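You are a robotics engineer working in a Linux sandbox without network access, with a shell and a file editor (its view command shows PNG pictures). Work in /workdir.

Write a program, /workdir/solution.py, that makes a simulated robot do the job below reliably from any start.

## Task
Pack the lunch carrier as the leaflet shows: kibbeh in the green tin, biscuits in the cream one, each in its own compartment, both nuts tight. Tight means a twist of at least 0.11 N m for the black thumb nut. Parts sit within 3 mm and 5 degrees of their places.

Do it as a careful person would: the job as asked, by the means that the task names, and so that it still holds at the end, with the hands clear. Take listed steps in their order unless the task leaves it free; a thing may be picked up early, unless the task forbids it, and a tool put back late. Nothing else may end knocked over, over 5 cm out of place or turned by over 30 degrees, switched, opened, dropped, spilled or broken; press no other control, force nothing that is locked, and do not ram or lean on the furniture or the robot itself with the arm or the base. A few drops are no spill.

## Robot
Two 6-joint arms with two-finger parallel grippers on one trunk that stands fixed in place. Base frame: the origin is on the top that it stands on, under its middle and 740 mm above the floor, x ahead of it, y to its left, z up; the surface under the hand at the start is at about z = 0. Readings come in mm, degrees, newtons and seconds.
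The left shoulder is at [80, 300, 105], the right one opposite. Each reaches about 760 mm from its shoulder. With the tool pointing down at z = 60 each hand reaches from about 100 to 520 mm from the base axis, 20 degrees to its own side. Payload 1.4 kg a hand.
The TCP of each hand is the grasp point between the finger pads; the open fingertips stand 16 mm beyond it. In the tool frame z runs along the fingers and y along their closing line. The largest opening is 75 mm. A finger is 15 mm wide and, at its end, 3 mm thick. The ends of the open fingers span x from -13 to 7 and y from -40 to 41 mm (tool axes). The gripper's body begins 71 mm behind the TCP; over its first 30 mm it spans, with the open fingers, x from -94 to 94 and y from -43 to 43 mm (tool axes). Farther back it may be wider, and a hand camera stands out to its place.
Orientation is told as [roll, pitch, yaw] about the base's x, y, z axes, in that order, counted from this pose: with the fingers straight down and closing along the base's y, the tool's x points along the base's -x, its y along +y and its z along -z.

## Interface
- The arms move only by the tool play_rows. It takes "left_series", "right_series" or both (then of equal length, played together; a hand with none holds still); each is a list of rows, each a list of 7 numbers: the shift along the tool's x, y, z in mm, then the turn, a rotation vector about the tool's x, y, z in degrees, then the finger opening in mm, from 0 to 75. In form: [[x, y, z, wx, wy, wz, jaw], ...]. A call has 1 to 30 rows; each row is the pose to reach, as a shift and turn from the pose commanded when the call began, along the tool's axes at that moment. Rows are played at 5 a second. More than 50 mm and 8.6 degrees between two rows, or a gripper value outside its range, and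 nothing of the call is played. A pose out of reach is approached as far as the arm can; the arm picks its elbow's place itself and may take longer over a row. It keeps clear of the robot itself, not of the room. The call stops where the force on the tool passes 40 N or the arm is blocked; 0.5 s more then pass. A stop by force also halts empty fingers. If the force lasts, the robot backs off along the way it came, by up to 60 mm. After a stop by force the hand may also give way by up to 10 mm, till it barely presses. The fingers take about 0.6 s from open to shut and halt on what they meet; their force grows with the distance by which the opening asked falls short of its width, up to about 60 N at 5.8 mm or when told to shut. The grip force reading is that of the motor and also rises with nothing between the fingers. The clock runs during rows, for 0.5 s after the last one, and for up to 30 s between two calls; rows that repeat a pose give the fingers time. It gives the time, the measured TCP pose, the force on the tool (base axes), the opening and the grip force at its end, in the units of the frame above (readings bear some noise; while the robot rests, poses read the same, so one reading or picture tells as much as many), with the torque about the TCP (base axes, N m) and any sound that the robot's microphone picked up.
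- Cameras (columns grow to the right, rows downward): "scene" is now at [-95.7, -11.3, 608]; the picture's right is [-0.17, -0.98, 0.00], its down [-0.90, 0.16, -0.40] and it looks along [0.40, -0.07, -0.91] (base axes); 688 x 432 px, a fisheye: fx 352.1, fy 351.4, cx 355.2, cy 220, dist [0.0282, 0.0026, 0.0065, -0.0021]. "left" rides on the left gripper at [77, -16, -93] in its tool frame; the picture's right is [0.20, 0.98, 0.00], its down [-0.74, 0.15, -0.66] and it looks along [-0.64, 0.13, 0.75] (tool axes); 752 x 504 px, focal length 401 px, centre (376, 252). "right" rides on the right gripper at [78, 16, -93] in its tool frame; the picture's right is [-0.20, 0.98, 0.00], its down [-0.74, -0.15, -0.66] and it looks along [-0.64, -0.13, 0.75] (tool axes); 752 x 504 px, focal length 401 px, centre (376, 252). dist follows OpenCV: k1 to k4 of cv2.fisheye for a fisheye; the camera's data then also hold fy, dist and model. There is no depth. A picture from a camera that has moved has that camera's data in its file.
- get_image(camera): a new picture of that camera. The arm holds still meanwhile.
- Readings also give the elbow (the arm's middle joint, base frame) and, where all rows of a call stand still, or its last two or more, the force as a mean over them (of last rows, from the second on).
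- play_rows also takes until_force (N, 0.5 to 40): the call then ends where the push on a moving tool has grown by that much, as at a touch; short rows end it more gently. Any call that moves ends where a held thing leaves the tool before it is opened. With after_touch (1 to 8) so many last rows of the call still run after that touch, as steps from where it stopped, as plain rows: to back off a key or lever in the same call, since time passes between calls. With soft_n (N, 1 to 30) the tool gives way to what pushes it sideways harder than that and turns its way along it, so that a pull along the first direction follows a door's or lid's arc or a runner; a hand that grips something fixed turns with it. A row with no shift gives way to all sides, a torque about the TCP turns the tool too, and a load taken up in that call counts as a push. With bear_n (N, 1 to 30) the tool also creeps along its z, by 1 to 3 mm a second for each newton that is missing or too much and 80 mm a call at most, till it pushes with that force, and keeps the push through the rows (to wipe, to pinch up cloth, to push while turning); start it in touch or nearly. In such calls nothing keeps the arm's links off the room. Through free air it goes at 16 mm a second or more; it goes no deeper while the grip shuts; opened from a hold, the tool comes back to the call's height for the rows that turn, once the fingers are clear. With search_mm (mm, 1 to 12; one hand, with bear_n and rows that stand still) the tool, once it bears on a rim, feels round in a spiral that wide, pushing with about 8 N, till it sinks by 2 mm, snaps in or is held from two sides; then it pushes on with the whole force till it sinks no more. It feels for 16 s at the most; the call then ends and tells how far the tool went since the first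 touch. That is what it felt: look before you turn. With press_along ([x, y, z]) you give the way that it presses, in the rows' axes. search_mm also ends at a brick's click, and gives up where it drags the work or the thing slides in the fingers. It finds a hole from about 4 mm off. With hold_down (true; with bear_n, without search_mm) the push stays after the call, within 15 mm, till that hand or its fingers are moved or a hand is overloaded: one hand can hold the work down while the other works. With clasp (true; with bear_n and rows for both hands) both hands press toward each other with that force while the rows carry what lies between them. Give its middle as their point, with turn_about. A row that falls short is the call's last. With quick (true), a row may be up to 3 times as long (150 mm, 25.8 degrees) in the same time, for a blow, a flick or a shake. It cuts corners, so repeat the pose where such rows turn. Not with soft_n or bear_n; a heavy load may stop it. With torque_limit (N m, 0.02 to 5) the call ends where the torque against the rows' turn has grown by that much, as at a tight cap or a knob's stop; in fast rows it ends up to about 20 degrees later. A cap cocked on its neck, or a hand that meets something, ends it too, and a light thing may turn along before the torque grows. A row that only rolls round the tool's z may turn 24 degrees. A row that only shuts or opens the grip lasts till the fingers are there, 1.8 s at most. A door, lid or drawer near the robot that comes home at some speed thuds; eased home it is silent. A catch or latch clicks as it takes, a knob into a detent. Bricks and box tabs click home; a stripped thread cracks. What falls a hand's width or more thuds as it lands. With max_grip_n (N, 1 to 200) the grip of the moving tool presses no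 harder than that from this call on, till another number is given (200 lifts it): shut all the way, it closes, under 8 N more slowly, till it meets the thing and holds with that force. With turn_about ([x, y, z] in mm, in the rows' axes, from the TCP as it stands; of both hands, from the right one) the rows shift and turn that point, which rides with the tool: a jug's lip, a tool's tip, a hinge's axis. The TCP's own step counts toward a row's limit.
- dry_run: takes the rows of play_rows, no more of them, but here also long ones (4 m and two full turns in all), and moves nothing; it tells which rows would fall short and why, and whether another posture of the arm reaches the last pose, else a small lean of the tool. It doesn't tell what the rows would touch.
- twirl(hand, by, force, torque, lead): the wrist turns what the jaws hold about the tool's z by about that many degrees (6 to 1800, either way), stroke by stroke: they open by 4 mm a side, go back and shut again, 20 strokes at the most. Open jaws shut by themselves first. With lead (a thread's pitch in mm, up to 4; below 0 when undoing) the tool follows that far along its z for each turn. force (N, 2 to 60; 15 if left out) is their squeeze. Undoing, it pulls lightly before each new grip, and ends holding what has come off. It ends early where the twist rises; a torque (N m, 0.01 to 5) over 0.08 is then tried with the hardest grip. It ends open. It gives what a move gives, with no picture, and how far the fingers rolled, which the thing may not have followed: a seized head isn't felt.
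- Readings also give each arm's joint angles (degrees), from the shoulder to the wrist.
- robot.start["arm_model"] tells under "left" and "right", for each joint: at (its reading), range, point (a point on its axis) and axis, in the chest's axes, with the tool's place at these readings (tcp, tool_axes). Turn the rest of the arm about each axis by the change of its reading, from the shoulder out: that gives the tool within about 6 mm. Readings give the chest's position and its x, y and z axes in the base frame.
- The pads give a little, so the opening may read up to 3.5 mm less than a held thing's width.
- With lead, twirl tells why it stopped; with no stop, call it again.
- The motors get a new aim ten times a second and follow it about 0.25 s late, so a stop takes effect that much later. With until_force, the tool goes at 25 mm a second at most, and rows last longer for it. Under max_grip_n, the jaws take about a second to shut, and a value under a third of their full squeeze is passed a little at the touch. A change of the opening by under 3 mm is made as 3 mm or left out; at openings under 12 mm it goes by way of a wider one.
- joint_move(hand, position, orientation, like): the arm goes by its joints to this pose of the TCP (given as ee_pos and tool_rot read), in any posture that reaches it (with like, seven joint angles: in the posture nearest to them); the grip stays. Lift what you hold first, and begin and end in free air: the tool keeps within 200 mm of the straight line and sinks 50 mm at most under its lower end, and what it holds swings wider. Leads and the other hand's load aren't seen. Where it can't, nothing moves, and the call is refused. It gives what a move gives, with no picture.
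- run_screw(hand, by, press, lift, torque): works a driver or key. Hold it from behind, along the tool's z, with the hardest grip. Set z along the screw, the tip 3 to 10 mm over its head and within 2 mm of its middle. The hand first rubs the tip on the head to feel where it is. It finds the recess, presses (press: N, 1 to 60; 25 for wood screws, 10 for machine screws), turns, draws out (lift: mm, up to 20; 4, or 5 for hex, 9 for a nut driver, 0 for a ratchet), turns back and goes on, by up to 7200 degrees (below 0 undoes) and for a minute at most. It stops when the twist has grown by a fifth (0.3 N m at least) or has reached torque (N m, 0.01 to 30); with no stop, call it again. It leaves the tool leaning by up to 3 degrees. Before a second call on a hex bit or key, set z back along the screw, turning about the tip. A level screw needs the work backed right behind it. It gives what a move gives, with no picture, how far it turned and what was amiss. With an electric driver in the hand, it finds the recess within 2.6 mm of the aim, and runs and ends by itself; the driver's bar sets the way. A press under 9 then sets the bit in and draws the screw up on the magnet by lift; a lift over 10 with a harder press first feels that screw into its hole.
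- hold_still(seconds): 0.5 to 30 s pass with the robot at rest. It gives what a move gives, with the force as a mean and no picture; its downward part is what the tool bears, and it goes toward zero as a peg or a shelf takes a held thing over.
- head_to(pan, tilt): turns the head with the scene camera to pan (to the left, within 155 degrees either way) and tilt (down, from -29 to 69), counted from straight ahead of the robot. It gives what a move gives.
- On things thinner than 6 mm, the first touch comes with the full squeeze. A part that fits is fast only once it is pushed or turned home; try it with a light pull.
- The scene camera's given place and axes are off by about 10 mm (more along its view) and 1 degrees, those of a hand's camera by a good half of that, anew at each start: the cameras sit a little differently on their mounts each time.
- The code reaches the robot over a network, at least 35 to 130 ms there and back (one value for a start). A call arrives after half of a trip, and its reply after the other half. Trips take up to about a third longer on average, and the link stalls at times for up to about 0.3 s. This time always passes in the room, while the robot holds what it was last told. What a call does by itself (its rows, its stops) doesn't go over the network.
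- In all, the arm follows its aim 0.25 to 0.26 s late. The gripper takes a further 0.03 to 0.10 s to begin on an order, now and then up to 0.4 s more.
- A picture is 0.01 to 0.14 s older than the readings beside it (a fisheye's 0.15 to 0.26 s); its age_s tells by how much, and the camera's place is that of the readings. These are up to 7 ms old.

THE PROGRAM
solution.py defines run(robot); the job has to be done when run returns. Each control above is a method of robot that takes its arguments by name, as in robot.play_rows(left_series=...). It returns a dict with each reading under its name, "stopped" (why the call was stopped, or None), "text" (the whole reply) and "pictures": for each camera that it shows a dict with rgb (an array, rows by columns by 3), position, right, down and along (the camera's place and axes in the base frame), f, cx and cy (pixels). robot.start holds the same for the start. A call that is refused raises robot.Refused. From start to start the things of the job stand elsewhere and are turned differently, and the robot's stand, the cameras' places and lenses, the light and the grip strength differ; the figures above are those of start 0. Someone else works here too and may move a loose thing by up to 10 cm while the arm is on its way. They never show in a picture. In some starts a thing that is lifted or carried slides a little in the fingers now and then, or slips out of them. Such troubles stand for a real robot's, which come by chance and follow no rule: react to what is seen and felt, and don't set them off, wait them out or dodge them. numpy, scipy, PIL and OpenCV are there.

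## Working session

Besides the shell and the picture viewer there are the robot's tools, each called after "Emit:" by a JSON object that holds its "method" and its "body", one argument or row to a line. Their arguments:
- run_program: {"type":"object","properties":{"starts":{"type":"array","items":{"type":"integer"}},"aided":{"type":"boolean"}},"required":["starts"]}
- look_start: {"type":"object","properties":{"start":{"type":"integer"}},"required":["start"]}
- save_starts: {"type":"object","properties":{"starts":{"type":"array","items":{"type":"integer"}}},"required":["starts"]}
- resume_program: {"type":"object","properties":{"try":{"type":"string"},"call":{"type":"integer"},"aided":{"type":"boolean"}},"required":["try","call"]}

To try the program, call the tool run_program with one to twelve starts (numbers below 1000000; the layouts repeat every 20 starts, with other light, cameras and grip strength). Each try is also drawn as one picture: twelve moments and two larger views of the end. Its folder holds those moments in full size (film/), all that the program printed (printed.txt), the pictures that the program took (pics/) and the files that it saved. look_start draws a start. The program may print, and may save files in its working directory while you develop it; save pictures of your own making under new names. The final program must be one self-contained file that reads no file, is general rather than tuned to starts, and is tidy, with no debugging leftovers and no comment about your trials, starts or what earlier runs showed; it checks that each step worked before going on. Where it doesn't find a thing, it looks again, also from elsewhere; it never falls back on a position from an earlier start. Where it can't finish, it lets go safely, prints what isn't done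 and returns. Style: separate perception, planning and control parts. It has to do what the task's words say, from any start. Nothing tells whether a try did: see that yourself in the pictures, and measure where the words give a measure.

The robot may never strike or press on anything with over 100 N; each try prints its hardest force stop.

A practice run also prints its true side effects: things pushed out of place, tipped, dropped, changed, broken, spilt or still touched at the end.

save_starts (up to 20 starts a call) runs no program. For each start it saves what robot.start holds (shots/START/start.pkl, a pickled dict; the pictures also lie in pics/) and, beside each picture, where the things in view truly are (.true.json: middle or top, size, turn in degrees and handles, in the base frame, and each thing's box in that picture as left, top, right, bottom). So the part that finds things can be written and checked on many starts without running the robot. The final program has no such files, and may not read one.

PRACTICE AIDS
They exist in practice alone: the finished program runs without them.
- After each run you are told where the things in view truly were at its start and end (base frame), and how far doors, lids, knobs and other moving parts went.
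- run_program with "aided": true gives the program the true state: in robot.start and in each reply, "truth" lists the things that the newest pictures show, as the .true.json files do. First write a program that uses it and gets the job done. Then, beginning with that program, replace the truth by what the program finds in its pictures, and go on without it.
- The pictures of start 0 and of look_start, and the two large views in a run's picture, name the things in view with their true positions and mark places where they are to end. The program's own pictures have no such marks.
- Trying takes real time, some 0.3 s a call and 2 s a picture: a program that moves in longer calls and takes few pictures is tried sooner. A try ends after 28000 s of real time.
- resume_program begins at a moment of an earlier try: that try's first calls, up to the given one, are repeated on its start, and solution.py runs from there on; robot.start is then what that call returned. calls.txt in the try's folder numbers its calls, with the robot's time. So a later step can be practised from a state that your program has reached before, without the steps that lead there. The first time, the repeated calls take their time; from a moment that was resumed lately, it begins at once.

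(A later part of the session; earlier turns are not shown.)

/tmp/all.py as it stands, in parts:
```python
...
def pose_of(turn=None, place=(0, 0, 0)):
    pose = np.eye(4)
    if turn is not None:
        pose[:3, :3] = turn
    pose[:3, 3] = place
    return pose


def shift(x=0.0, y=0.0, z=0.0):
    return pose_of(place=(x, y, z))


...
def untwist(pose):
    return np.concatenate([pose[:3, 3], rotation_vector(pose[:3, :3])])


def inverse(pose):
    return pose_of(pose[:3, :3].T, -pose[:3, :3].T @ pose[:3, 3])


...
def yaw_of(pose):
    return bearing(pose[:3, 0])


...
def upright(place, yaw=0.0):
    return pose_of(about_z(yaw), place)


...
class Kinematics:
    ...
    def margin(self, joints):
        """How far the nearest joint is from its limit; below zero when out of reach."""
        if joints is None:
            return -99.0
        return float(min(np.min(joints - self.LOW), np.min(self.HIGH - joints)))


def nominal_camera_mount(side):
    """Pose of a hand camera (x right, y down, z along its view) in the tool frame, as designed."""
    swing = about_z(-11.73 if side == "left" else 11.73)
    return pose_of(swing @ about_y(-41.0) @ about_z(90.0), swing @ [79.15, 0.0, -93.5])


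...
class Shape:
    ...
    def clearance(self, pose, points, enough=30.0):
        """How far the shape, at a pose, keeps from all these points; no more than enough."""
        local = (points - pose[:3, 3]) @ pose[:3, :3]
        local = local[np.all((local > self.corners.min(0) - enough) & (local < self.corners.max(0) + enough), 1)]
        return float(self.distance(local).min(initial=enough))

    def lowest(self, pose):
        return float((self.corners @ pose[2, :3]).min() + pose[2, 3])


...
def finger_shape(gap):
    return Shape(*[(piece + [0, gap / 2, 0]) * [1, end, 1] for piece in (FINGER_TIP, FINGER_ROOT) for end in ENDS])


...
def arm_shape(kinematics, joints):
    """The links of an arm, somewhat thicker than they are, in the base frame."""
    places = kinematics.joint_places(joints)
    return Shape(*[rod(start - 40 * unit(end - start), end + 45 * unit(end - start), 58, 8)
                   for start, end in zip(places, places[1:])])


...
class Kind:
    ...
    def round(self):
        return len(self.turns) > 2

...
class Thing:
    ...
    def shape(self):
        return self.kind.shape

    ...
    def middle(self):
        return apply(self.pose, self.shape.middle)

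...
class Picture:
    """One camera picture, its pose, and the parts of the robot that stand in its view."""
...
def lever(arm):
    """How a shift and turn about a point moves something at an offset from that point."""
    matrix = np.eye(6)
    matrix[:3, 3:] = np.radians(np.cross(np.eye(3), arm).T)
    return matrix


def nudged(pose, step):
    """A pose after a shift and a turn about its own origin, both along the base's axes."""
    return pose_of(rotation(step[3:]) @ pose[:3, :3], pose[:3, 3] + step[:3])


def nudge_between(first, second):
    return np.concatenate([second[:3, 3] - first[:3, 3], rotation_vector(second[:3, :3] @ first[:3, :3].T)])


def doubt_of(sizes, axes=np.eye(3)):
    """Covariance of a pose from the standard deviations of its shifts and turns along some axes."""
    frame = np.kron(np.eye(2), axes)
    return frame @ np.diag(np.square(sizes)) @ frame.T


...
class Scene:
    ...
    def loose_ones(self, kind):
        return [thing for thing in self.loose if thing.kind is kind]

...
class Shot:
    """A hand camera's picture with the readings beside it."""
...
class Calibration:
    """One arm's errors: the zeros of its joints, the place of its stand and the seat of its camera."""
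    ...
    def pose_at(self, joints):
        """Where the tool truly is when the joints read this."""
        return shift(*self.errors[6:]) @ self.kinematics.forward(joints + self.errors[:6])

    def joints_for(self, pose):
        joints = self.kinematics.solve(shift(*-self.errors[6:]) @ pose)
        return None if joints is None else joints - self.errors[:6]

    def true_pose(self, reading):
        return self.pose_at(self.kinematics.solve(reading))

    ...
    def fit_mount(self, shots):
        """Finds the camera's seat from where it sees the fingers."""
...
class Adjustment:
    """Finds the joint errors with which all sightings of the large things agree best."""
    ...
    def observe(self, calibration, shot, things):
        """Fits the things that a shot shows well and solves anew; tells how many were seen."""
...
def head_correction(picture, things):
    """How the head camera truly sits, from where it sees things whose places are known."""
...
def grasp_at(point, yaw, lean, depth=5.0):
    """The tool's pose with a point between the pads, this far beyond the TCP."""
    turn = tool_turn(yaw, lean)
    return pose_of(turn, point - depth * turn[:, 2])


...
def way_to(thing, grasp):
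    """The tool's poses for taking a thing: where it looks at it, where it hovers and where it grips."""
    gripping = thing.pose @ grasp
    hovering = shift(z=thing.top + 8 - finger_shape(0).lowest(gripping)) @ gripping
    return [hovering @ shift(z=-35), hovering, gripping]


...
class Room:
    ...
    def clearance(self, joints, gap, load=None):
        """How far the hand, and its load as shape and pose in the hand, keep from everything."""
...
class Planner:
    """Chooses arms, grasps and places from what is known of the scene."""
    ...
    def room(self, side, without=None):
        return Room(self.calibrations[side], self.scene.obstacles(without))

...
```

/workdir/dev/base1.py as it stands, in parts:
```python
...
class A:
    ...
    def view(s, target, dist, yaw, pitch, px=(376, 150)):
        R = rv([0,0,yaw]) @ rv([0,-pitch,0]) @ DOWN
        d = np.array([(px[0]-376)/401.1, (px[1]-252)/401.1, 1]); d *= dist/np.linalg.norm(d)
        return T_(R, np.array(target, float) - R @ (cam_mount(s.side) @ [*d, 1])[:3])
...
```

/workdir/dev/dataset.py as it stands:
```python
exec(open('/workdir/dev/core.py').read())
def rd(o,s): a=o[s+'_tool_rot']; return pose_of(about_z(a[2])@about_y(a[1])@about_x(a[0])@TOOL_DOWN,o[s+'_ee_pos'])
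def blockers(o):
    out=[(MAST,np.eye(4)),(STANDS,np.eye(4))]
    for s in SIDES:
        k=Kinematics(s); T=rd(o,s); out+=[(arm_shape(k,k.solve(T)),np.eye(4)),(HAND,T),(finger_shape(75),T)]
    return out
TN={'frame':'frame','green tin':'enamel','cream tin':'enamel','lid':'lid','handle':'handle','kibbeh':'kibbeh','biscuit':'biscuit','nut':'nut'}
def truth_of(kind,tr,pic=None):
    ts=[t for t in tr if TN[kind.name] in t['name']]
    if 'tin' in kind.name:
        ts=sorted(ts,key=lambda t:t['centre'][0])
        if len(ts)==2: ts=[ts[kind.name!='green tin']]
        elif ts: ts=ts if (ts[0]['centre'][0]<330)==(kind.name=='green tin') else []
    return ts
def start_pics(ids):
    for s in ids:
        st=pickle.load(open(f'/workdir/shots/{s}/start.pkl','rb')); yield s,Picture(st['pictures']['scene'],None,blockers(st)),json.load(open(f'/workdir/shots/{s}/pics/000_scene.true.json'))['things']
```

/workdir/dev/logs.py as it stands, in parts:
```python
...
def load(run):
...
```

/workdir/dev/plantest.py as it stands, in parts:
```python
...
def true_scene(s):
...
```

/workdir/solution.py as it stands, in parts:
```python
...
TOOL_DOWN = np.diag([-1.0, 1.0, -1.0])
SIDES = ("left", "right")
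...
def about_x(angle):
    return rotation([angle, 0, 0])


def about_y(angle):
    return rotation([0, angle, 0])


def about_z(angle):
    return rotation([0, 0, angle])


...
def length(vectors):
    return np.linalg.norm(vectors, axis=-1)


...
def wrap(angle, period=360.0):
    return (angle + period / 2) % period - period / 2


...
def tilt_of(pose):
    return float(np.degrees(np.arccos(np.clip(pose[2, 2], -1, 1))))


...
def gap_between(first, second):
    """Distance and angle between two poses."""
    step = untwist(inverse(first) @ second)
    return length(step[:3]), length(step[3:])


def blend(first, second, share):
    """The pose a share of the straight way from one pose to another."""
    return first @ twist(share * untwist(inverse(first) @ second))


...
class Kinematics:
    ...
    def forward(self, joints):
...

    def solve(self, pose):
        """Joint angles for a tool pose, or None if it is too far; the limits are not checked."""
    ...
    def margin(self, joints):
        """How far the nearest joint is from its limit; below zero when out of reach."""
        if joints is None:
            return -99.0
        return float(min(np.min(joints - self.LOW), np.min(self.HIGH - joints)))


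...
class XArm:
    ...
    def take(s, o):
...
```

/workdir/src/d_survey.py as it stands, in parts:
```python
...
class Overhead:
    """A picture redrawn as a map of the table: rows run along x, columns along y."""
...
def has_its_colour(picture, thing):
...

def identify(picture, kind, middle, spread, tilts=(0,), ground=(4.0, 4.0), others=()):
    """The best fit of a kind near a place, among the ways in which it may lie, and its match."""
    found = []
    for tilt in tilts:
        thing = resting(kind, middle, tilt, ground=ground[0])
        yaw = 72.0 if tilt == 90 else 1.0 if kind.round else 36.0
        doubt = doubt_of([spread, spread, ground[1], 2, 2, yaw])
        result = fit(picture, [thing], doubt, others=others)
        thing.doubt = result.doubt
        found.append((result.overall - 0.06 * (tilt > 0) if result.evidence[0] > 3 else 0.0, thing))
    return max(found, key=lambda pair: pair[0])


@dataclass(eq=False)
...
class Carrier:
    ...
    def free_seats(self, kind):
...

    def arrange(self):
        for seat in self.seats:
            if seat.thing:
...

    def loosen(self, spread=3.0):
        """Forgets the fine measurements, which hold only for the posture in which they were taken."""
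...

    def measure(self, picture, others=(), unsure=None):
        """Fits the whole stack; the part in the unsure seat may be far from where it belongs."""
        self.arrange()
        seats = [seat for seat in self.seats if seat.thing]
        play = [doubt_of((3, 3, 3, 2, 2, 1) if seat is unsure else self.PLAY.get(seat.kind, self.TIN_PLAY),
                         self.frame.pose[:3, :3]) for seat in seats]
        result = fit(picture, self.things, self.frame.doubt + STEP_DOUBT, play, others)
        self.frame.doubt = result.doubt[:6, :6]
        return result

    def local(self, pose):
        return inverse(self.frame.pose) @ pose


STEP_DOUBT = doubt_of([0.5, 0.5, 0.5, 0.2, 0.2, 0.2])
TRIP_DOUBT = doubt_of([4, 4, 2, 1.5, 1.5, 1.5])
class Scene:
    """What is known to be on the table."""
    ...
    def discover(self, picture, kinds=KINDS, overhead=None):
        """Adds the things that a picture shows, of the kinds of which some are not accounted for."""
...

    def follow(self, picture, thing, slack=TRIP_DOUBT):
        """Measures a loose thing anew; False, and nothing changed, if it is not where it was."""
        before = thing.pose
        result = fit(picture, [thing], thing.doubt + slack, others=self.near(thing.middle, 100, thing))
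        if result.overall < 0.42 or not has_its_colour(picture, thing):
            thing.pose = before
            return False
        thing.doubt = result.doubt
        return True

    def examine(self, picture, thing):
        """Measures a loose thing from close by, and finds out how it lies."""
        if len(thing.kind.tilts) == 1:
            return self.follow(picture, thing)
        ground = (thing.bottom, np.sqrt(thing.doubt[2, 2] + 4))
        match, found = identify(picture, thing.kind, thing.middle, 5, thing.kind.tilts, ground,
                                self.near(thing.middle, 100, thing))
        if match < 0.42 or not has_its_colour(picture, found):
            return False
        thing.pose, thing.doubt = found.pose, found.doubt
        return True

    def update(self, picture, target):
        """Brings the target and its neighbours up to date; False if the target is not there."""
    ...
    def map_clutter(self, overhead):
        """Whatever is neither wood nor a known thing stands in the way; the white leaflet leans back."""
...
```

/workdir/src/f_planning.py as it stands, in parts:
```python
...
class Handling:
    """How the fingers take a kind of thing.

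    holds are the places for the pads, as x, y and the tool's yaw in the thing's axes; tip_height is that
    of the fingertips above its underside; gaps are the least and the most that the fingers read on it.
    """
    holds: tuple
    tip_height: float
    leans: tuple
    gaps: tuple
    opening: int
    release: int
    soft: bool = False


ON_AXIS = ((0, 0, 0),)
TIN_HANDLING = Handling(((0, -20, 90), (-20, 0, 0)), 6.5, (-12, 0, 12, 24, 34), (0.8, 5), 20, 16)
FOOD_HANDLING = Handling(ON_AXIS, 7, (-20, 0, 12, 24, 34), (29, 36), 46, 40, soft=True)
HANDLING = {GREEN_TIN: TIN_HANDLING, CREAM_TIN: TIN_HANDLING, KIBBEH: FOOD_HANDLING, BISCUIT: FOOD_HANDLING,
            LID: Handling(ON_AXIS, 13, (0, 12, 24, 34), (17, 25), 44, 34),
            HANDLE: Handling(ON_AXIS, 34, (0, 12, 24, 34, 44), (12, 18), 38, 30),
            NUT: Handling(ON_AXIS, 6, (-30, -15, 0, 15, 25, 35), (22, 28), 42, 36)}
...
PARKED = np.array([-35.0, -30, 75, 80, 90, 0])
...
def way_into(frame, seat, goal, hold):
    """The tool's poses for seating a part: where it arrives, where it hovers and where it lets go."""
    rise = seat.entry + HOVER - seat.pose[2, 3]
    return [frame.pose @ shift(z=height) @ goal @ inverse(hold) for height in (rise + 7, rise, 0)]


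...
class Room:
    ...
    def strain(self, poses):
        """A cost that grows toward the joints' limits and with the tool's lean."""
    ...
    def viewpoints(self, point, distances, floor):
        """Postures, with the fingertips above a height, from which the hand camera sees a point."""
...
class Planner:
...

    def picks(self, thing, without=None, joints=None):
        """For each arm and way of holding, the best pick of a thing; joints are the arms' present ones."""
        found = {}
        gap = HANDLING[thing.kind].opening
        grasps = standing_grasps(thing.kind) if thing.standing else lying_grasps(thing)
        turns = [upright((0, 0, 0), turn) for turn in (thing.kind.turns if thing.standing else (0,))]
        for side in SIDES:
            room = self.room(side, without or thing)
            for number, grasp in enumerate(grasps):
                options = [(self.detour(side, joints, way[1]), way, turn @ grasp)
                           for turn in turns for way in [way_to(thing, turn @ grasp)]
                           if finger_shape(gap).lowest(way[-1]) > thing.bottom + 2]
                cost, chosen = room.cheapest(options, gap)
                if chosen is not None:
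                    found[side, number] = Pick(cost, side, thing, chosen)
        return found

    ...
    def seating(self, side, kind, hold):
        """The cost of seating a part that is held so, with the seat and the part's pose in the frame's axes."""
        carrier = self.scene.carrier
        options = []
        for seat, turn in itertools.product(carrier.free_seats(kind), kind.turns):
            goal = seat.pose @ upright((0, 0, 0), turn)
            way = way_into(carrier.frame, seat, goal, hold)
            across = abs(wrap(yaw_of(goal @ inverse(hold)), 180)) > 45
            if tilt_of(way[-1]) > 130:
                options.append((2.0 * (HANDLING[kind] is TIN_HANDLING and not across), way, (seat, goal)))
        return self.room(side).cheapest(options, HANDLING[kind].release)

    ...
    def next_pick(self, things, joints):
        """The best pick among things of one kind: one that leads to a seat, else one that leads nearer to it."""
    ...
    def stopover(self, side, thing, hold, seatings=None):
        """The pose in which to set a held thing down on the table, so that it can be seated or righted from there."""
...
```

```bash
cd /workdir && cat > /tmp/t.py <<'E'
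import sys; sys.argv=sys.argv[:1]
exec(open('/workdir/dev/plantest.py').read())
sc=true_scene(16); cal={x:Calibration(x) for x in SIDES}; P=Planner(sc,cal); J={x:PARKED for x in SIDES}
nut=min(sc.loose_ones(NUT),key=lambda t:t.middle[0]); sc.loose=[nut]
for side in SIDES:
  r=P.room(side,nut)
  for lean in (-45,-38,-30,-15,15,30,38,45):
    g=grasp_at(np.zeros(3),0,lean); g=shift(z=6-finger_shape(0).lowest(g))@g; out=[]
    for t in range(0,360,15):
        way=way_to(nut,upright((0,0,0),t-yaw_of(nut.pose))@g); qs=[cal[side].joints_for(p) for p in way]; m=[r.kinematics.margin(q) for q in qs]
        if min(m)>-3: out.append(f'{t}:m{min(m):.0f} c'+'/'.join(f'{r.clearance(q,42):.0f}' for q in qs))
    print(side,lean,out)
E
python /tmp/t.py; python - <<'E'
import pickle
st=pickle.load(open('/workdir/shots/16/start.pkl','rb')); print([(j['range']) for j in st['arm_model']['right']['joints']] if 'joints' in st['arm_model']['right'] else st['arm_model']['right'])
E
```

```text
left -45 ['30:m17 c-9/-2/-7', '150:m0 c16/3/-2', '165:m17 c4/-7/-10']
left -38 ['30:m16 c-7/5/-0', '150:m1 c13/2/-3', '165:m14 c2/-7/-10']
left -30 ['30:m15 c-2/11/4', '45:m-3 c2/10/1', '150:m1 c12/1/-5', '165:m9 c0/-6/-10']
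left -15 ['30:m-3 c30/20/0', '150:m-0 c10/0/-5']
left 15 []
left 30 ['225:m21 c-4/-3/-2', '240:m33 c-1/4/4', '255:m41 c30/13/9', '270:m43 c27/5/0', '285:m43 c20/1/-5', '300:m40 c16/2/-4', '315:m31 c15/1/-1', '330:m17 c11/-2/-5']
left 38 ['210:m11 c-8/-2/-2', '225:m34 c-24/-9/-9', '240:m48 c-3/4/4', '255:m56 c30/18/15', '270:m59 c30/13/10', '285:m58 c26/7/3', '300:m54 c20/4/-2', '315:m45 c17/3/-1', '330:m29 c13/-1/-3']
left 45 ['210:m18 c-9/-2/-2', '225:m43 c-29/-11/-12', '240:m58 c-3/4/4', '255:m66 c30/18/4', '270:m70 c30/18/4', '285:m69 c28/12/4', '300:m65 c24/7/3', '315:m56 c19/5/-1', '330:m39 c13/0/-2', '345:m10 c0/-7/-10']
right -45 ['0:m5 c18/-2/-2', '15:m4 c18/5/5', '30:m3 c-9/-2/-7', '45:m2 c-22/-26/-35', '60:m2 c-3/3/-2', '75:m3 c17/4/4', '90:m4 c18/5/4', '105:m5 c18/-2/-2', '120:m7 c8/-12/-12', '135:m8 c-6/-22/-22', '150:m9 c-21/-35/-35', '165:m10 c-38/-47/-47', '180:m9 c-56/-60/-60', '195:m5 c-74/-69/-69', '225:m3 c-96/-73/-73', '240:m3 c-96/-73/-73', '255:m5 c-88/-73/-73', '270:m8 c-74/-69/-69', '285:m9 c-56/-59/-59', '300:m10 c-38/-47/-47', '315:m9 c-21/-34/-34', '330:m8 c-6/-22/-22', '345:m6 c8/-11/-11']
right -38 ['0:m7 c13/-6/-6', '15:m6 c15/1/1', '30:m5 c-7/0/-0', '45:m5 c-8/-8/-20', '60:m5 c-3/-2/-2', '75:m5 c13/0/-0', '90:m6 c15/1/1', '105:m7 c12/-6/-6', '120:m8 c2/-15/-15', '135:m9 c-11/-25/-25', '150:m9 c-26/-37/-37', '165:m9 c-42/-49/-49', '180:m7 c-59/-60/-60', '195:m5 c-74/-68/-68', '225:m-3 c-89/-69/-69', '240:m-2 c-89/-69/-69', '255:m1 c-85/-71/-71', '270:m5 c-74/-68/-68', '285:m8 c-58/-60/-60', '300:m9 c-42/-48/-48', '315:m9 c-26/-36/-36', '330:m9 c-11/-25/-25', '345:m8 c2/-15/-15']
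right -30 ['0:m9 c4/-11/-11', '15:m8 c12/-5/-5', '30:m7 c-2/-5/-8', '45:m7 c2/-9/-11', '60:m7 c-1/-9/-11', '75:m7 c8/-5/-8', '90:m8 c12/-5/-5', '105:m9 c4/-11/-11', '120:m9 c-6/-19/-19', '135:m9 c-18/-29/-29', '150:m9 c-31/-39/-39', '165:m8 c-45/-50/-50', '180:m5 c-60/-60/-60', '195:m1 c-72/-67/-67', '270:m1 c-72/-67/-67', '285:m5 c-60/-60/-60', '300:m8 c-45/-50/-50', '315:m9 c-31/-39/-39', '330:m9 c-17/-28/-28', '345:m9 c-5/-19/-19']
right -15 ['0:m11 c-12/-22/-22', '15:m11 c-6/-17/-17', '30:m11 c-2/-16/-21', '45:m11 c-7/-24/-31', '60:m11 c-7/-24/-31', '75:m11 c-2/-16/-21', '90:m11 c-6/-17/-17', '105:m11 c-12/-22/-22', '120:m11 c-19/-29/-29', '135:m10 c-28/-36/-36', '150:m9 c-38/-45/-45', '165:m6 c-48/-53/-53', '180:m3 c-57/-61/-61', '195:m-1 c-64/-67/-67', '270:m-1 c-64/-67/-67', '285:m3 c-57/-61/-61', '300:m6 c-48/-53/-53', '315:m9 c-38/-45/-45', '330:m10 c-28/-36/-36', '345:m11 c-19/-29/-29']
right 15 ['0:m10 c-43/-47/-47', '15:m12 c-44/-47/-47', '30:m14 c-45/-46/-46', '45:m14 c-45/-46/-46', '60:m14 c-45/-46/-46', '75:m14 c-45/-46/-46', '90:m12 c-44/-47/-47', '105:m10 c-43/-47/-47', '120:m8 c-42/-48/-48', '135:m5 c-41/-49/-49', '150:m3 c-40/-50/-50', '165:m-2 c-39/-51/-52', '300:m-1 c-39/-51/-52', '315:m3 c-40/-50/-50', '330:m5 c-41/-49/-49', '345:m8 c-42/-48/-48']
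right 30 ['0:m0 c-53/-55/-56', '15:m2 c-59/-59/-59', '30:m5 c-63/-61/-61', '45:m11 c-68/-64/-64', '60:m11 c-68/-64/-64', '75:m5 c-63/-61/-61', '90:m2 c-59/-58/-58', '105:m0 c-53/-55/-55', '120:m-1 c-47/-52/-52', '345:m-1 c-47/-52/-52']
right 38 []
right 45 []
{'at': [0.24, 24.91, 0.0, 72.76, 82.24, 89.82, 0.33], 'range': [[-148.0, 173.0], [-88.0, 118.0], [0.0, 0.0], [2.0, 175.0], [-88.0, 88.0], [2.0, 178.0], [-118.0, 118.0]], 'point': [[60.0, -300.0, -40.9], [80.0, -299.9, 0.0], [80.0, -299.9, 0.0], [191.2, -299.4, 239.5], [442.0, -298.3, 266.2], [481.6, -298.2, 192.3], [442.2, -298.3, 156.9]], 'axis': [[0.0, 0.0, 1.0], [-0.0043, 1.0, 0.0], [0.0, 0.0, 0.0], [-0.0043, 1.0, 0.0], [-0.0043, 1.0, 0.0], [-1.0, -0.0043, -0.0016], [0.0016, 0.0032, -1.0]], 'slides': [False, False, False, False, False, False, False], 'tcp': [398.4, -297.8, 25.9], 'tool_axes': [[-1.0, 0.0015, -0.0016], [0.0015, 1.0, 0.0032], [0.0016, 0.0032, -1.0]]}
```

View /workdir/shots/16/pics/000_scene.png

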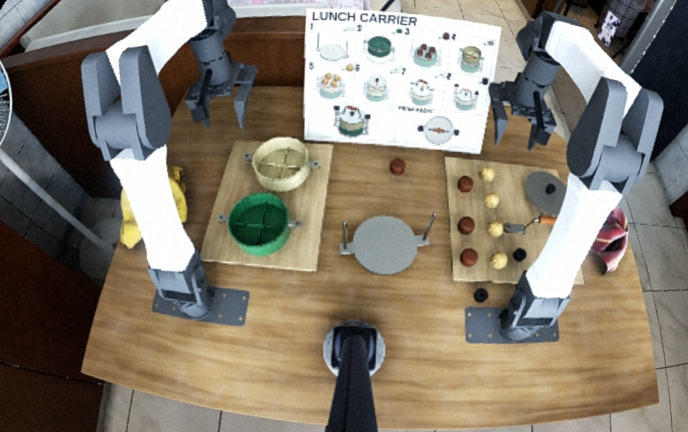

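```bash
cd /workdir && cat > /tmp/t.py <<'E'
exec(open('/workdir/dev/dataset.py').read())
for run in ('015','012'):
    L=logs.load(run); last=None; n=0
    for l in L:
        o=l.get('out') or {}
        if 'left_ee_pos' in o: last=o
        for k,p in (o.get('pictures') or {}).items():
            if k!='scene' and n<9:
                C=pose_of(np.array([p['right'],p['down'],p['along']]).T,p['position']); n+=1
                print(run,k,untwist(inverse(rd(last,k)@nominal_camera_mount(k))@C), l['call'], list(o)[:4] if n==4 else '')
print(p, {k:v for k,v in last.items() if k not in('truth','pictures')})
E
python /tmp/t.py
```

```text
015 right [ 0.02 -0.28 -0.09  0.    0.02 -0.03] start 
015 right [-0.28  0.05 -0.01 -0.08  0.01 -0.05] get_image 
015 right [-0.62 -0.3  -0.3   0.01 -0.01 -0.07] get_image 
015 right [-0.15 -0.23 -0.2  -0.02 -0.06 -0.02] get_image ['stopped', 'text', 'taken', 'truth']
015 right [-0.39 -0.01 -0.02 -0.02  0.04  0.01] get_image 
015 right [-0.47 -0.17 -0.39 -0.03  0.07 -0.  ] get_image 
015 right [-0.2  -0.25  0.1  -0.02  0.02 -0.04] get_image 
015 right [-0.03 -0.46 -0.14  0.03  0.05 -0.1 ] get_image 
015 right [-0.03 -0.29  0.1  -0.05  0.   -0.04] get_image 
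012 right [-0.03 -0.07 -0.16 -0.06 -0.03  0.02] start 
012 left [ 0.02  0.   -0.15  0.01  0.03  0.02] start 
012 right [ 0.03 -0.22 -0.24  0.01 -0.02 -0.04] get_image 
012 right [ 0.02 -0.32 -0.16 -0.07  0.   -0.03] get_image ['stopped', 'text', 'taken', 'truth']
012 right [ 0.02 -0.32 -0.16 -0.06  0.   -0.03] get_image 
012 right [-0.44 -0.28  0.02 -0.03  0.06  0.01] get_image 
012 right [-0.35 -0.25 -0.24 -0.02  0.02 -0.04] get_image 
012 right [-0.42 -0.39  0.02 -0.03  0.02  0.04] get_image 
012 right [-0.26 -0.2   0.   -0.   -0.02 -0.03] get_image 
{'position': array([ 323.5, -181.8,  122.7]), 'right': array([-0.1 ,  0.99,  0.04]), 'down': array([0.76, 0.05, 0.64]), 'along': array([ 0.64,  0.09, -0.77]), 'f': 401.1, 'cx': 376.0, 'cy': 252.0, 'age_s': 0.07, 'file': '/workdir/runs/012_start0/pics/096_right.png'} {'stopped': None, 'text': "time_s: 100.1\nleft_ee_pos: [398.1, 297.3, 135.5]\nleft_tool_rot: [-0.3, 0.1, 0.0]\nleft_force: [1.0, 0.0, -0.8]\nleft_moment: [0.01, 0.0, 0.05]\nleft_finger_gap: 75.0\nleft_finger_force: 0.1\nleft_joint angles: [0.3, 25.1, 0.0, 71.4, 83.5, 89.7, 0.3]\nleft_elbow: [192.1, 298.9, 344.0]\nright_ee_pos: [402.0, -170.3, 89.2]\nright_tool_rot: [2.3, 0.5, 17.3]\nright_force: [-2.3, -0.9, -0.7]\nright_moment: [0.05, -0.03, -0.04]\nright_finger_gap: 45.9\nright_finger_force: 0.0\nright_joint angles: [19.5, 31.8, 0.0, 72.1, 76.5, 87.7, 2.1]\nright_elbow: [209.8, -247.0, 329.0]\nright joints allow a turn about the tool's z of: [120.0, -120.0]\nchest position: [0.0, 0.4, 105.1]\nchest axes: [[1.0, 0.0, 0.0], [0.0, 1.0, 0.0], [0.0, 0.0, 1.0]]\nhead pan, tilt: [-10.0, 66.2]", 'time_s': 100.1, 'left_ee_pos': [398.1, 297.3, 135.5], 'left_tool_rot': [-0.3, 0.1, 0.0], 'left_force': [1.0, 0.0, -0.8], 'left_moment': [0.01, 0.0, 0.05], 'left_finger_gap':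 75.0, 'left_finger_force': 0.1, 'left_joint angles': [0.3, 25.1, 0.0, 71.4, 83.5, 89.7, 0.3], 'left_elbow': [192.1, 298.9, 344.0], 'right_ee_pos': [402.0, -170.3, 89.2], 'right_tool_rot': [2.3, 0.5, 17.3], 'right_force': [-2.3, -0.9, -0.7], 'right_moment': [0.05, -0.03, -0.04], 'right_finger_gap': 45.9, 'right_finger_force': 0.0, 'right_joint angles': [19.5, 31.8, 0.0, 72.1, 76.5, 87.7, 2.1], 'right_elbow': [209.8, -247.0, 329.0], "right joints allow a turn about the tool's z of": [120.0, -120.0], 'chest position': [0.0, 0.4, 105.1], 'chest axes': [[1.0, 0.0, 0.0], [0.0, 1.0, 0.0], [0.0, 0.0, 1.0]], 'head pan, tilt': [-10.0, 66.2]}
```

```bash
cd /workdir && cat > src/g_control.py <<'E'


# ======================================================================================
# Control
# ======================================================================================

class Trouble(Exception):
    """A step did not go as planned."""


class Halt(Trouble):
    """The robot ended a move early."""


class Arm:
    """Moves one arm. Poses are true ones, unless they are called readings or commands."""

    ROW = np.array([30.0, 6.5])
    ROWS_PER_CALL = 26

    def __init__(self, robot, side):
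        self.robot, self.side = robot, side
        self.calibration = Calibration(side)
        self.kinematics = self.calibration.kinematics
        self.note(robot.start)
        self.command = self.reading
        self.jaw = 75.0
        self.hold = None

    def note(self, reply):
        roll, pitch, yaw = reply[f"{self.side}_tool_rot"]
        self.reading = pose_of(about_z(yaw) @ about_y(pitch) @ about_x(roll) @ TOOL_DOWN, reply[f"{self.side}_ee_pos"])
        self.gap = float(reply[f"{self.side}_finger_gap"])
        self.squeeze = float(reply[f"{self.side}_finger_force"])
        self.moment = float(reply[f"{self.side}_moment"][2])

    @property
    def joints(self):
        return self.kinematics.solve(self.reading)

    @property
    def pose(self):
        return self.calibration.true_pose(self.reading)

    def reading_for(self, pose):
        joints = self.calibration.joints_for(pose)
        if joints is None:
            raise Trouble(f"the {self.side} arm does not reach that far")
        return self.kinematics.forward(joints)

    def play(self, commands, jaws=None, **options):
        """Plays commanded poses, each with an opening, and raises Halt if the robot ends them early."""
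        rows = list(zip(commands, jaws or itertools.repeat(self.jaw)))
        for first in range(0, len(rows), self.ROWS_PER_CALL):
            batch = rows[first:first + self.ROWS_PER_CALL]
            series = [[*untwist(inverse(self.command) @ command).tolist(), float(jaw)] for command, jaw in batch]
            try:
                reply = self.robot.play_rows(**{f"{self.side}_series": series}, **options)
            except self.robot.Refused as refusal:
                raise Halt(str(refusal)) from refusal
            self.note(reply)
            self.command, self.jaw = batch[-1]
            reason = reply["stopped"] or next((f"{key}: {reply[key]}" for key in reply if "out of reach" in key), None)
            if reason or np.any(np.array(gap_between(self.command, self.reading)) > (15, 5)):
                self.command = self.reading
            if reason:
                raise Halt(reason)

    def travel(self, postures, jaw=None):
        """Goes through postures, easing off and in."""
        postures = [self.kinematics.solve(self.command), *postures]
        joints = np.concatenate([np.linspace(first, second, 20) for first, second in zip(postures, postures[1:])])
        poses = [self.kinematics.forward(posture) for posture in joints]
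        effort = np.cumsum([0] + [np.max(gap_between(*pair) / self.ROW) + 1e-6 for pair in zip(poses, poses[1:])])
        count = int(effort[-1]) + 3
        strides = np.minimum(np.minimum(np.arange(count), np.arange(count)[::-1]) + 1, 3)
        marks = np.cumsum(strides) / strides.sum() * effort[-1]
        rows = np.stack([np.interp(marks, effort, column) for column in joints.T], 1)
        self.play([self.kinematics.forward(row) for row in rows], [jaw] * count if jaw else None)

    def move(self, pose, step=10.0):
        """Goes a short way in a straight line, allowing for the present lag."""
        end = nudged(self.command, nudge_between(self.reading, self.reading_for(pose)))
        count = int(np.max(np.array(gap_between(self.command, end)) / (step, 4))) + 1
        self.play([blend(self.command, end, (index + 1) / count) for index in range(count)])

    def rise(self, height):
        self.move(shift(z=height) @ self.pose)

    def descend(self, goal, step=3.0):
        """Goes down the vertical through a pose, steering by the readings; tells how far above it that ended."""
        height = self.pose[2, 3] - goal[2, 3]
        marks = [self.reading_for(shift(z=above) @ goal) for above in np.linspace(height, 0, int(abs(height) / step) + 2)]
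        for here, ahead in zip(marks, marks[1:]):
            error = nudge_between(self.reading, here)
            if -error[2] > 2.4 + 0.04 * (marks[0][2, 3] - here[2, 3]):
                break
            self.play([nudged(self.command, error * [0.7, 0.7, 0, 0.7, 0.7, 0.7] + nudge_between(here, ahead))])
        return self.pose[2, 3] - goal[2, 3]

    def open(self, *jaws):
        self.play([self.command] * len(jaws), jaws)

    def grip(self, handling):
        """Shuts the fingers; on soft things, a little more at each try until they just press."""
        if not handling.soft:
            return self.open(0)
        for jaw in np.arange(34.5, handling.gaps[0], -0.5):
            self.open(38.5, jaw)
            if self.squeeze > 1.5:
                break

    def feels(self, handling):
        """Whether the fingers read as they do on such a thing."""
        return handling.gaps[0] <= self.gap <= handling.gaps[1]

    def shot(self):
        self.note(self.robot.hold_still(seconds=0.5))
        return Shot(self.robot.get_image(camera=self.side)["pictures"][self.side], self.reading, self.gap)

    def look(self):
        return self.calibration.picture(self.shot())


class Crew:
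    """Both arms: one works, along clear routes, while the other is parked."""

    def __init__(self, robot, scene):
        self.arms = {side: Arm(robot, side) for side in SIDES}
        self.scene = scene
        self.planner = Planner(scene, {side: arm.calibration for side, arm in self.arms.items()})

    @property
    def joints(self):
        return {side: arm.joints for side, arm in self.arms.items()}

    def lead(self, arm, joints, jaw=None):
        load = None if arm.hold is None else (self.scene.held.shape, arm.hold)
        route = self.planner.room(arm.side).route(arm.joints, joints, round(max(jaw or 0, arm.gap)), load)
        if route is None:
            raise Trouble(f"the {arm.side} arm has no clear way")
        arm.travel(route[1:], jaw)

    def park(self, *sides):
        for side in sides or SIDES:
            if np.abs(self.arms[side].joints - PARKED).max() > 3:
                self.lead(self.arms[side], PARKED)

    def go(self, arm, joints, jaw=None):
        self.park(*[side for side in SIDES if side != arm.side])
        self.lead(arm, joints, jaw)

    def reach(self, arm, pose, jaw=None):
        joints = arm.calibration.joints_for(pose)
        if arm.kinematics.margin(joints) < -1:
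            raise Trouble(f"the {arm.side} arm does not reach that far")
        self.go(arm, joints, jaw)
E
cat > src/h_job.py <<'E'


# ======================================================================================
# The job: looking about
# ======================================================================================

class Failure(Exception):
    """The job cannot be finished."""


class Lookout:
    """Moves the cameras about, to find things and to learn the robot's errors."""

    def __init__(self, robot, crew):
        self.robot, self.crew = robot, crew
        self.scene, self.planner = crew.scene, crew.planner
        self.head_error = np.eye(4)

    def head_picture(self):
        blockers = [(MAST, np.eye(4)), (STANDS, np.eye(4))]
        for arm in self.crew.arms.values():
            blockers += [(arm_shape(arm.kinematics, arm.joints), np.eye(4)), (HAND, arm.pose), (finger_shape(75), arm.pose)]
        picture = Picture(self.robot.get_image(camera="scene")["pictures"]["scene"], None, blockers)
        picture.pose = picture.pose @ self.head_error
        return picture

    def take_stock(self, picture):
        overhead = Overhead(picture)
        self.scene.discover(picture, overhead=overhead)
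        self.scene.map_clutter(overhead)

    def begin(self):
        """Finds the things roughly, calibrates the arms and the head on the large ones, and finds the rest anew."""
        self.crew.park()
        self.robot.head_to(pan=0, tilt=64)
        self.robot.hold_still(seconds=0.5)
        self.take_stock(self.head_picture())
        if self.scene.carrier is None:
            self.search(FRAME)
        adjustment = Adjustment([arm.calibration for arm in self.crew.arms.values()])
        large = [thing for thing in self.scene.things if not thing.kind.small]
        for arm in self.crew.arms.values():
            shots = []
            for joints, jaw in zip(self.planner.tour(arm.side, arm.joints), itertools.cycle((75, 55, 25))):
                self.crew.go(arm, joints, jaw)
                shots.append(arm.shot())
            arm.calibration.fit_mount(shots)
            if sum(adjustment.observe(arm.calibration, shot, large) for shot in shots) < 4:
                raise Trouble(f"the {arm.side} camera saw too little to be calibrated")
        self.crew.park()
        picture = self.head_picture()
        self.head_error = head_correction(picture, list(adjustment.anchors))
        picture.pose = picture.pose @ self.head_error
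        self.scene.loose = [thing for thing in self.scene.loose if thing in adjustment.anchors]
        self.take_stock(picture)

    def survey(self):
        self.crew.park()
        self.take_stock(self.head_picture())

    def inspect(self, point, distances=(230, 280)):
        """A hand camera's picture of a point, or None if neither arm can show it."""
        found = self.planner.viewpoint(point, distances, self.crew.joints)
        if found is None:
            return None
        arm = self.crew.arms[found[0]]
        self.crew.go(arm, found[1], 75)
        return arm.look()

    def search(self, kind):
        """Looks from one place after another until a missing thing of this kind turns up."""
        lacking = self.scene.lacking(kind)
        for picture in self.outlooks():
            self.scene.discover(picture)
            if self.scene.lacking(kind) < lacking:
                return
        raise Failure(f"a {kind.name} is nowhere to be seen")

    def outlooks(self):
        self.crew.park()
        yield self.head_picture()
        for azimuth in (10, -75):
            for arm in self.crew.arms.values():
                self.crew.lead(arm, np.array([azimuth, *PARKED[1:]]))
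            yield self.head_picture()
        for x, y in sorted(itertools.product((-20, 130, 280, 430), range(-540, 541, 180)), key=lambda p: abs(p[1]) - p[0]):
            picture = self.inspect(np.array([x, y, 10.0]))
            if picture:
                yield picture


# ======================================================================================
# The job: packing
# ======================================================================================

class Packer:
    """Brings the parts to their seats."""

    NUDGES = ((0, 0), (0, 0), (1.5, 0), (-1.5, 0), (0, 1.5), (0, -1.5))

    def __init__(self, crew, lookout):
        self.crew, self.lookout = crew, lookout
        self.scene, self.planner = crew.scene, crew.planner

    def advance(self, kind):
        """Takes a thing of this kind to its seat, or a step nearer to it."""
        if self.scene.held is None:
            self.fetch(kind)
        for arm in self.crew.arms.values():
            if arm.hold is not None:
                choice = self.planner.seating(arm.side, kind, arm.hold)[1]
                if choice:
                    self.seat(arm, *choice)
                else:
                    self.set_down(arm)

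    def choose(self, things):
        pick = self.planner.next_pick(things, self.crew.joints)
        if pick is None:
            raise Failure(f"neither arm can get hold of the {things[0].kind.name}")
        return pick

    def fetch(self, kind):
        handling = HANDLING[kind]
        if not self.scene.loose_ones(kind):
            self.lookout.search(kind)
        pick = self.choose(self.scene.loose_ones(kind))
        arm, thing = self.crew.arms[pick.side], pick.thing
        self.crew.reach(arm, way_to(thing, pick.grasp)[0], handling.opening)
        if not self.scene.update(arm.look(), thing):
            raise Trouble(f"the {kind.name} is not where it was")
        pick = self.choose([thing])
        if pick.side != arm.side:
            return
        self.crew.reach(arm, way_to(thing, pick.grasp)[1])
        if not self.scene.follow(arm.look(), thing, 4 * STEP_DOUBT):
            raise Trouble(f"the {kind.name} has moved")
        _, hovering, gripping = way_to(thing, pick.grasp)
        if arm.descend(gripping) > 3.5:
            raise Trouble(f"the fingers met something above the {kind.name}")
        arm.grip(handling)
        if not arm.feels(handling):
            arm.open(handling.opening)
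            raise Trouble(f"the fingers missed the {kind.name}")
        self.scene.take(thing)
        arm.hold = inverse(pick.grasp)
        arm.move(hovering)
        self.check_hold(arm)

    def check_hold(self, arm):
        """Measures how the thing lies in the fingers, and gives the picture."""
        picture = arm.look()
        held = self.scene.held
        held.pose = arm.pose @ arm.hold
        if not (arm.feels(HANDLING[held.kind]) and self.scene.follow_held(picture, arm.pose)):
            raise Trouble(f"the {held.kind.name} has left the fingers")
        arm.hold = inverse(arm.pose) @ held.pose
        return picture

    def measure_carrier(self, picture, unsure=None):
        if not self.scene.carrier.measure(picture, [self.scene.held] if self.scene.held else [], unsure):
            raise Trouble("the carrier is not where it was")

    def line_up(self, arm, seat, goal):
        """Brings the held part over its seat by sight, and gives the tool's pose with the part seated."""
        for attempt in range(5):
            self.measure_carrier(self.check_hold(arm))
            _, hovering, seated = way_into(self.scene.carrier.frame, seat, goal, arm.hold)
            error = nudge_between(arm.pose, hovering)
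            if attempt and length(error[:2]) < 1.5 and length(error[3:]) < 1.0:
                break
            if error[2] > -3:
                arm.move(shift(z=6) @ hovering)
            arm.descend(hovering, 2.5)
        return seated

    def seat(self, arm, seat, goal):
        carrier, thing = self.scene.carrier, self.scene.held
        handling = HANDLING[thing.kind]
        carrier.loosen()
        self.crew.reach(arm, way_into(carrier.frame, seat, goal, arm.hold)[0])
        for nudge in self.NUDGES:
            seated = shift(*carrier.frame.pose[:3, :2] @ nudge) @ self.line_up(arm, seat, goal)
            hovering = arm.pose
            if self.insert(arm, seat, seated):
                break
            arm.move(shift(z=6) @ hovering)
        else:
            raise Trouble(f"the {thing.kind.name} does not go in")
        self.let_go(arm)
        seat.thing = thing
        arm.move(way_to(Thing(thing.kind, thing.pose), inverse(thing.pose) @ arm.pose)[1])
        self.measure_carrier(arm.look(), seat)
        if not carrier.accept(seat):
            self.scene.loose.append(thing)
            raise Trouble(f"the {thing.kind.name} does not sit as it should")

    def insert(self, arm, seat, seated):
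        """Lowers the held part into its seat; False if it is caught on the way."""
        if HANDLING[seat.kind].soft:
            return arm.descend(shift(z=2) @ seated, 2.5) < 3
        depth = seat.entry - seat.pose[2, 3]
        if depth > 12:
            if arm.descend(shift(z=depth - 7) @ seated, 2.0) > 2.4:
                return False
            hold = arm.hold
            self.measure_carrier(self.check_hold(arm))
            if gap_between(hold, arm.hold)[1] > 1.6:
                return False
        return arm.descend(seated, 2.5) < 3

    def let_go(self, arm):
        thing = self.scene.held
        thing.pose = arm.pose @ arm.hold
        arm.hold = self.scene.held = None
        arm.open(HANDLING[thing.kind].release)

    def set_down(self, arm):
        """Puts the held thing on a free spot of the table."""
        thing = self.scene.held
        pose = self.planner.stopover(arm.side, thing, arm.hold)
        if pose is None:
            raise Failure(f"there is no place to put the {thing.kind.name} down")
        self.crew.reach(arm, shift(z=45) @ pose @ inverse(arm.hold))
        tool = pose @ inverse(arm.hold)
        self.check_hold(arm)
        tool = shift(z=thing.shape.lowest(pose) - thing.shape.lowest(tool @ arm.hold)) @ tool
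        arm.move(shift(z=16) @ tool)
        arm.descend(tool, 2.0)
        self.let_go(arm)
        arm.open(HANDLING[thing.kind].opening)
        thing.doubt = doubt_of([3, 3, 2, 2, 2, 2])
        self.scene.loose.append(thing)
        arm.move(shift(z=45) @ tool)


# ======================================================================================
# The job: the nuts
# ======================================================================================

class Fastener:
    """Runs the nuts down their posts and tightens them."""

    def __init__(self, crew, packer):
        self.crew, self.packer = crew, packer
        self.scene, self.planner = crew.scene, crew.planner


# ======================================================================================
# The job as a whole
# ======================================================================================

class Job:
    def __init__(self, robot):
        self.scene = Scene()
        self.crew = Crew(robot, self.scene)
        self.lookout = Lookout(robot, self.crew)
        self.packer = Packer(self.crew, self.lookout)
        self.fastener = Fastener(self.crew, self.packer)

    def do(self):
        self.lookout.begin()
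        for seat in self.scene.carrier.seats:
            while self.scene.carrier.free_seats(seat.kind):
                self.packer.advance(seat.kind)
        self.crew.park()


def run(robot):
    Job(robot).do()
E
python - <<'E'
p='/workdir/src/f_planning.py'; s=open(p).read()
s=s.replace('''    def picks(self, thing, without=None, joints=None):''','''    def tour(self, side, start):
        """Postures, as unlike as may be, from which a hand camera sees the frame and the nearest large things."""
        room = self.room(side)
        others = sorted((thing for thing in self.scene.loose if not thing.kind.small),
                        key=lambda thing: length(thing.middle - room.kinematics.base))
        chosen = []
        for thing, count in zip([self.scene.carrier.frame, *others], (4, 2, 2)):
            views = room.viewpoints(thing.middle, (230, 290), 95)
            for _ in range(min(count, len(views))):
                chosen.append(max(views, key=lambda view: min((length((view - other) * [1, 2, 1, 1, 1, 0.6])
                                                               for other in chosen), default=0)))
        ordered = [start]
        while chosen:
            ordered.append(chosen.pop(int(np.argmin([np.abs(view - ordered[-1]).max() for view in chosen]))))
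        return ordered[1:]

    def viewpoint(self, point, distances, joints):
        """The arm and the posture with which a point is seen best, or None."""
        found = [(self.room(side).strain([self.calibrations[side].pose_at(view)]) + np.abs(view - joints[side]).max() / 200,
                  side, view) for side in SIDES for view in self.room(side).viewpoints(point, distances, 70)[:12]]
        return min(found, key=lambda option: option[0])[1:] if found else None

    def picks(self, thing, without=None, joints=None):''')
s=s.replace('''        return [frame.pose @''','''        return [frame.pose @''')
s=s.replace('''                options.append((2.0 * (HANDLING[kind] is TIN_HANDLING and not across), way, (seat, goal)))
''','''                options.append((0.0 if across else HANDLING[kind].blindness, way, (seat, goal)))
''')
s=s.replace('''    soft: bool = False
''','''    soft: bool = False
    blindness: float = 0.0
''')
s=s.replace('''    of the fingertips above its underside; gaps are the least and the most that the fingers read on it.
''','''    of the fingertips above its underside; gaps are the least and the most that the fingers read on it;
    blindness is the cost of seating it with only one post in view.
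''')
s=s.replace("(0.8, 5), 20, 16)","(0.8, 5), 20, 16, blindness=2.0)").replace("(17, 25), 44, 34)","(17, 25), 44, 34, blindness=0.7)")
open(p,'w').write(s)
p='/workdir/src/d_survey.py'; s=open(p).read()
s=s.replace('''        """Fits the whole stack; the part in the unsure seat may be far from where it belongs."""
        self.arrange()
''','''        """Fits the whole stack, and tells whether it is there; the part in the unsure seat may be well off."""
        self.arrange()
        before = self.frame.pose
''')
s=s.replace('''        self.frame.doubt = result.doubt[:6, :6]
        return result

    def local(self, pose):
        return inverse(self.frame.pose) @ pose
''','''        if result.overall < 0.35:
            self.frame.pose = before
            self.arrange()
            return False
        self.frame.doubt = result.doubt[:6, :6]
        return True

    def local(self, pose):
        return inverse(self.frame.pose) @ pose

    def accept(self, seat):
        """Whether the part that was just measured in a seat sits well; if not, the seat is free again."""
        local = self.local(seat.thing.pose)
        error = local[:3, 3] - seat.pose[:3, 3]
        food = seat.kind in (KIBBEH, BISCUIT)
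        if length(error[:2]) > (9 if food else 3) or error[2] > (4 if food else 2.5):
            seat.thing = None
        elif food:
            seat.pose = shift(*error[:2]) @ seat.pose
        return seat.thing is not None
''')
s=s.replace('''    def follow(self, picture, thing, slack=TRIP_DOUBT):''','''    def take(self, thing):
        self.loose.remove(thing)
        self.held = thing

    def follow_held(self, picture, tool):
        """Measures the held thing, which may have slid or turned between the pads; False if it is not there."""
        held = self.held
        arm = lever(held.pose[:3, 3] - tool[:3, 3])
        result = fit(picture, [held], arm @ doubt_of([2, 0.7, 2, 1.5, 4, 1.5], tool[:3, :3]) @ arm.T)
        return result.overall > 0.4 and has_its_colour(picture, held)

    def follow(self, picture, thing, slack=TRIP_DOUBT):''')
s=s.replace('''        thing.doubt = result.doubt
        return True

    def examine''','''        thing.doubt = result.doubt
        level(thing)
        return True

    def examine''')
s=s.replace('''        thing.pose, thing.doubt = found.pose, found.doubt
        return True''','''        thing.pose, thing.doubt = found.pose, found.doubt
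        level(thing)
        return True''')
s=s.replace('''def identify(picture''','''def level(thing):
    """Takes a thing that seems all but upright as upright."""
    if tilt_of(thing.pose) < (8 if thing.kind.small else 2):
        thing.pose = upright(thing.middle - about_z(yaw_of(thing.pose)) @ thing.shape.middle, yaw_of(thing.pose))


def identify(picture''')
open(p,'w').write(s)
E
cat > dev/tail.py <<'E'

# ---------------- development only ----------------
import pickle, time, traceback, sys
np.set_printoptions(suppress=True, precision=1, linewidth=200)
class Logged:
    def __init__(s, robot):
        s._r = robot; s.start = robot.start; s.Refused = robot.Refused; s.log = [dict(call='start', kw={}, out=s._strip(robot.start))]; s.truth = robot.start.get('truth'); s.time = 0
    def _strip(s, o):
        o = dict(o); o.pop('text', None) if not o.get('stopped') else None
        if o.get('pictures'): o['pictures'] = {k: {a: b for a, b in p.items() if a != 'rgb'} for k, p in o['pictures'].items()}
        return o
    def __getattr__(s, name):
        f = getattr(s._r, name)
        def call(**kw):
            try: o = f(**kw)
            except s._r.Refused as e:
                s.log.append(dict(call=name, kw=kw, refused=str(e))); trace('REFUSED', e); raise
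            for p in (o.get('pictures') or {}).values(): p['call'] = len(s.log)
            s.log.append(dict(call=name, kw=kw, out=s._strip(o))); s.time = o.get('time_s', s.time)
            if o.get('truth'): s.truth = o['truth']
            odd = {k: v for k, v in o.items() if v and (k in ('stopped', 'heard') or 'reach' in k)}
            if odd: trace('!!', odd)
            return o
        return call
    def things(s, name):
        t = s.truth or []; t = t['things'] if isinstance(t, dict) else t
        return [x for x in t if name in x['name']]
TRACE = open('trace.txt', 'w'); FITS = []; T0 = time.time()
def trace(*a): print(len(R.log)-1, f'{R.time:.0f}s', *a, file=TRACE, flush=True)
TN = {'frame': 'frame', 'green tin': 'enamel', 'cream tin': 'enamel', 'lid': 'lid', 'handle': 'handle', 'kibbeh': 'kibbeh', 'biscuit': 'biscuit', 'nut': 'nut'}
def versus(t):
    c = [x for x in R.things(TN[t.kind.name])]
    if not c: return f'{t.kind.name} {t.middle} t{tilt_of(t.pose):.0f}'
    x = min(c, key=lambda x: length(x['centre']-t.middle))
    return f"{t.kind.name} err{t.middle-x['centre']}" + ('' if t.kind.round else f" y{wrap(yaw_of(t.pose)-x['yaw'],180):.1f}") + f" t{tilt_of(t.pose):.1f}/{x['tilt']}"
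_pinit = Picture.__init__
def _pi(self, shot, *a, **k): _pinit(self, shot, *a, **k); self.call = shot.get('call', 0)
Picture.__init__ = _pi
_fit = fit
def fit(picture, things, doubt, play=None, others=()):
    before = [t.pose for t in things]; r = _fit(picture, things, doubt, play, others); who = sys._getframe(1).f_code.co_name
    if isinstance(things[0].kind, Kind):
        hand = picture.distortion is None
        FITS.append(dict(call=picture.call, who=who, pose=picture.pose, tool=picture.blockers[0][1] if hand else None, gap=2*picture.blockers[0][0].solids[0].corners[:, 1].min() if hand else 0, kinds=[t.kind.name for t in things], before=before,
                         after=[t.pose for t in things], others=[(t.kind.name, t.pose) for t in others], doubt=doubt, play=play, match=r.match, evidence=r.evidence))
        if hand and who != 'observe' and (who != 'identify' or r.overall > .4): trace(f' fit{len(FITS)-1}', who, f'm{r.overall:.2f}', versus(things[0]), *([versus(things[-1])] if len(things) > 1 else []))
    return r
def traced(cls, name, after=None, before=None):
    f = getattr(cls, name)
    def g(self, *a, **k):
        if before: trace(name, before(self, *a, **k))
        try: r = f(self, *a, **k)
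        except Exception as e:
            if not getattr(e, 'told', 0): trace('TROUBLE' if isinstance(e, Trouble) else 'ERROR', name, repr(e)[:300]); e.told = 1
            raise
        if after: trace(name, after(self, r, *a, **k))
        return r
    setattr(cls, name, g)
def snap(name):
    j = JOB[0]; car = j.scene.carrier
    SNAPS[len(R.log)-1] = dict(name=name, arms={s: dict(errors=a.calibration.errors, mount=a.calibration.mount, command=a.command, jaw=a.jaw, hold=a.hold) for s, a in j.crew.arms.items()}, head=j.lookout.head_error,
        loose=[(t.kind.name, t.pose, t.doubt) for t in j.scene.loose], held=j.scene.held and (j.scene.held.kind.name, j.scene.held.pose, None), clutter=j.scene.clutter,
        frame=car and car.frame.pose, seats=car and [(s.pose, s.thing is not None) for s in car.seats])
    return name
SNAPS = {}; JOB = []
_jinit = Job.__init__
def _ji(self, robot): _jinit(self, robot); JOB.append(self)
Job.__init__ = _ji
traced(Lookout, 'take_stock', lambda s, r, p: '; '.join(versus(t) for t in s.scene.things))
traced(Lookout, 'search', None, lambda s, k: k.name)
traced(Adjustment, 'observe', lambda s, r, c, *a: f'{c.side} {r} {c.errors}')
traced(Packer, 'advance', None, lambda s, k: snap(k.name))
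traced(Packer, 'choose', lambda s, r, t: f'{r.side} lean{180-tilt_of(r.thing.pose@r.grasp):.0f} cost{r.cost:.1f} at{r.thing.middle}')
traced(Packer, 'seat', None, lambda s, arm, seat, goal: f'{seat.pose[:3,3]} heading{yaw_of(goal@inverse(arm.hold)@pose_of(TOOL_DOWN)):.0f}')
traced(Packer, 'set_down', None, lambda s, arm: '')
traced(Arm, 'descend', lambda s, r, goal, *a: f'left {r:.1f} err{nudge_between(goal, s.pose)}')
traced(Arm, 'grip', lambda s, r, h: f'jaw{s.jaw} gap{s.gap} f{s.squeeze}')
traced(Carrier, 'accept', lambda s, r, seat: f'{r}', lambda s, seat: f'{untwist(inverse(seat.pose)@s.local(seat.thing.pose))}')
_run = run
def run(robot):
    global R
    R = Logged(robot)
    try: (globals().get('experiment') or _run)(R)
    except Exception: trace(traceback.format_exc()[-900:]); print(traceback.format_exc()[-300:])
    finally:
        trace(f'END real {time.time()-T0:.0f}s cpu {time.process_time():.0f}s'); pickle.dump(R.log, open('log.pkl', 'wb')); pickle.dump((FITS, SNAPS), open('fits.pkl', 'wb'))
E
cat > mk.sh <<'E'
#!/bin/bash
# usage: mk.sh [exp/file.py]  -> solution.py with the development tail;  mk.sh final -> without
if [ "$1" = final ]; then cat src/*.py > solution.py; else cat src/*.py dev/tail.py $1 > solution.py; fi
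python -c "import ast;ast.parse(open('solution.py').read())"; python -m pyflakes solution.py 2>/dev/null | head
E
chmod +x mk.sh; ./mk.sh
```

```text
(no output)
```

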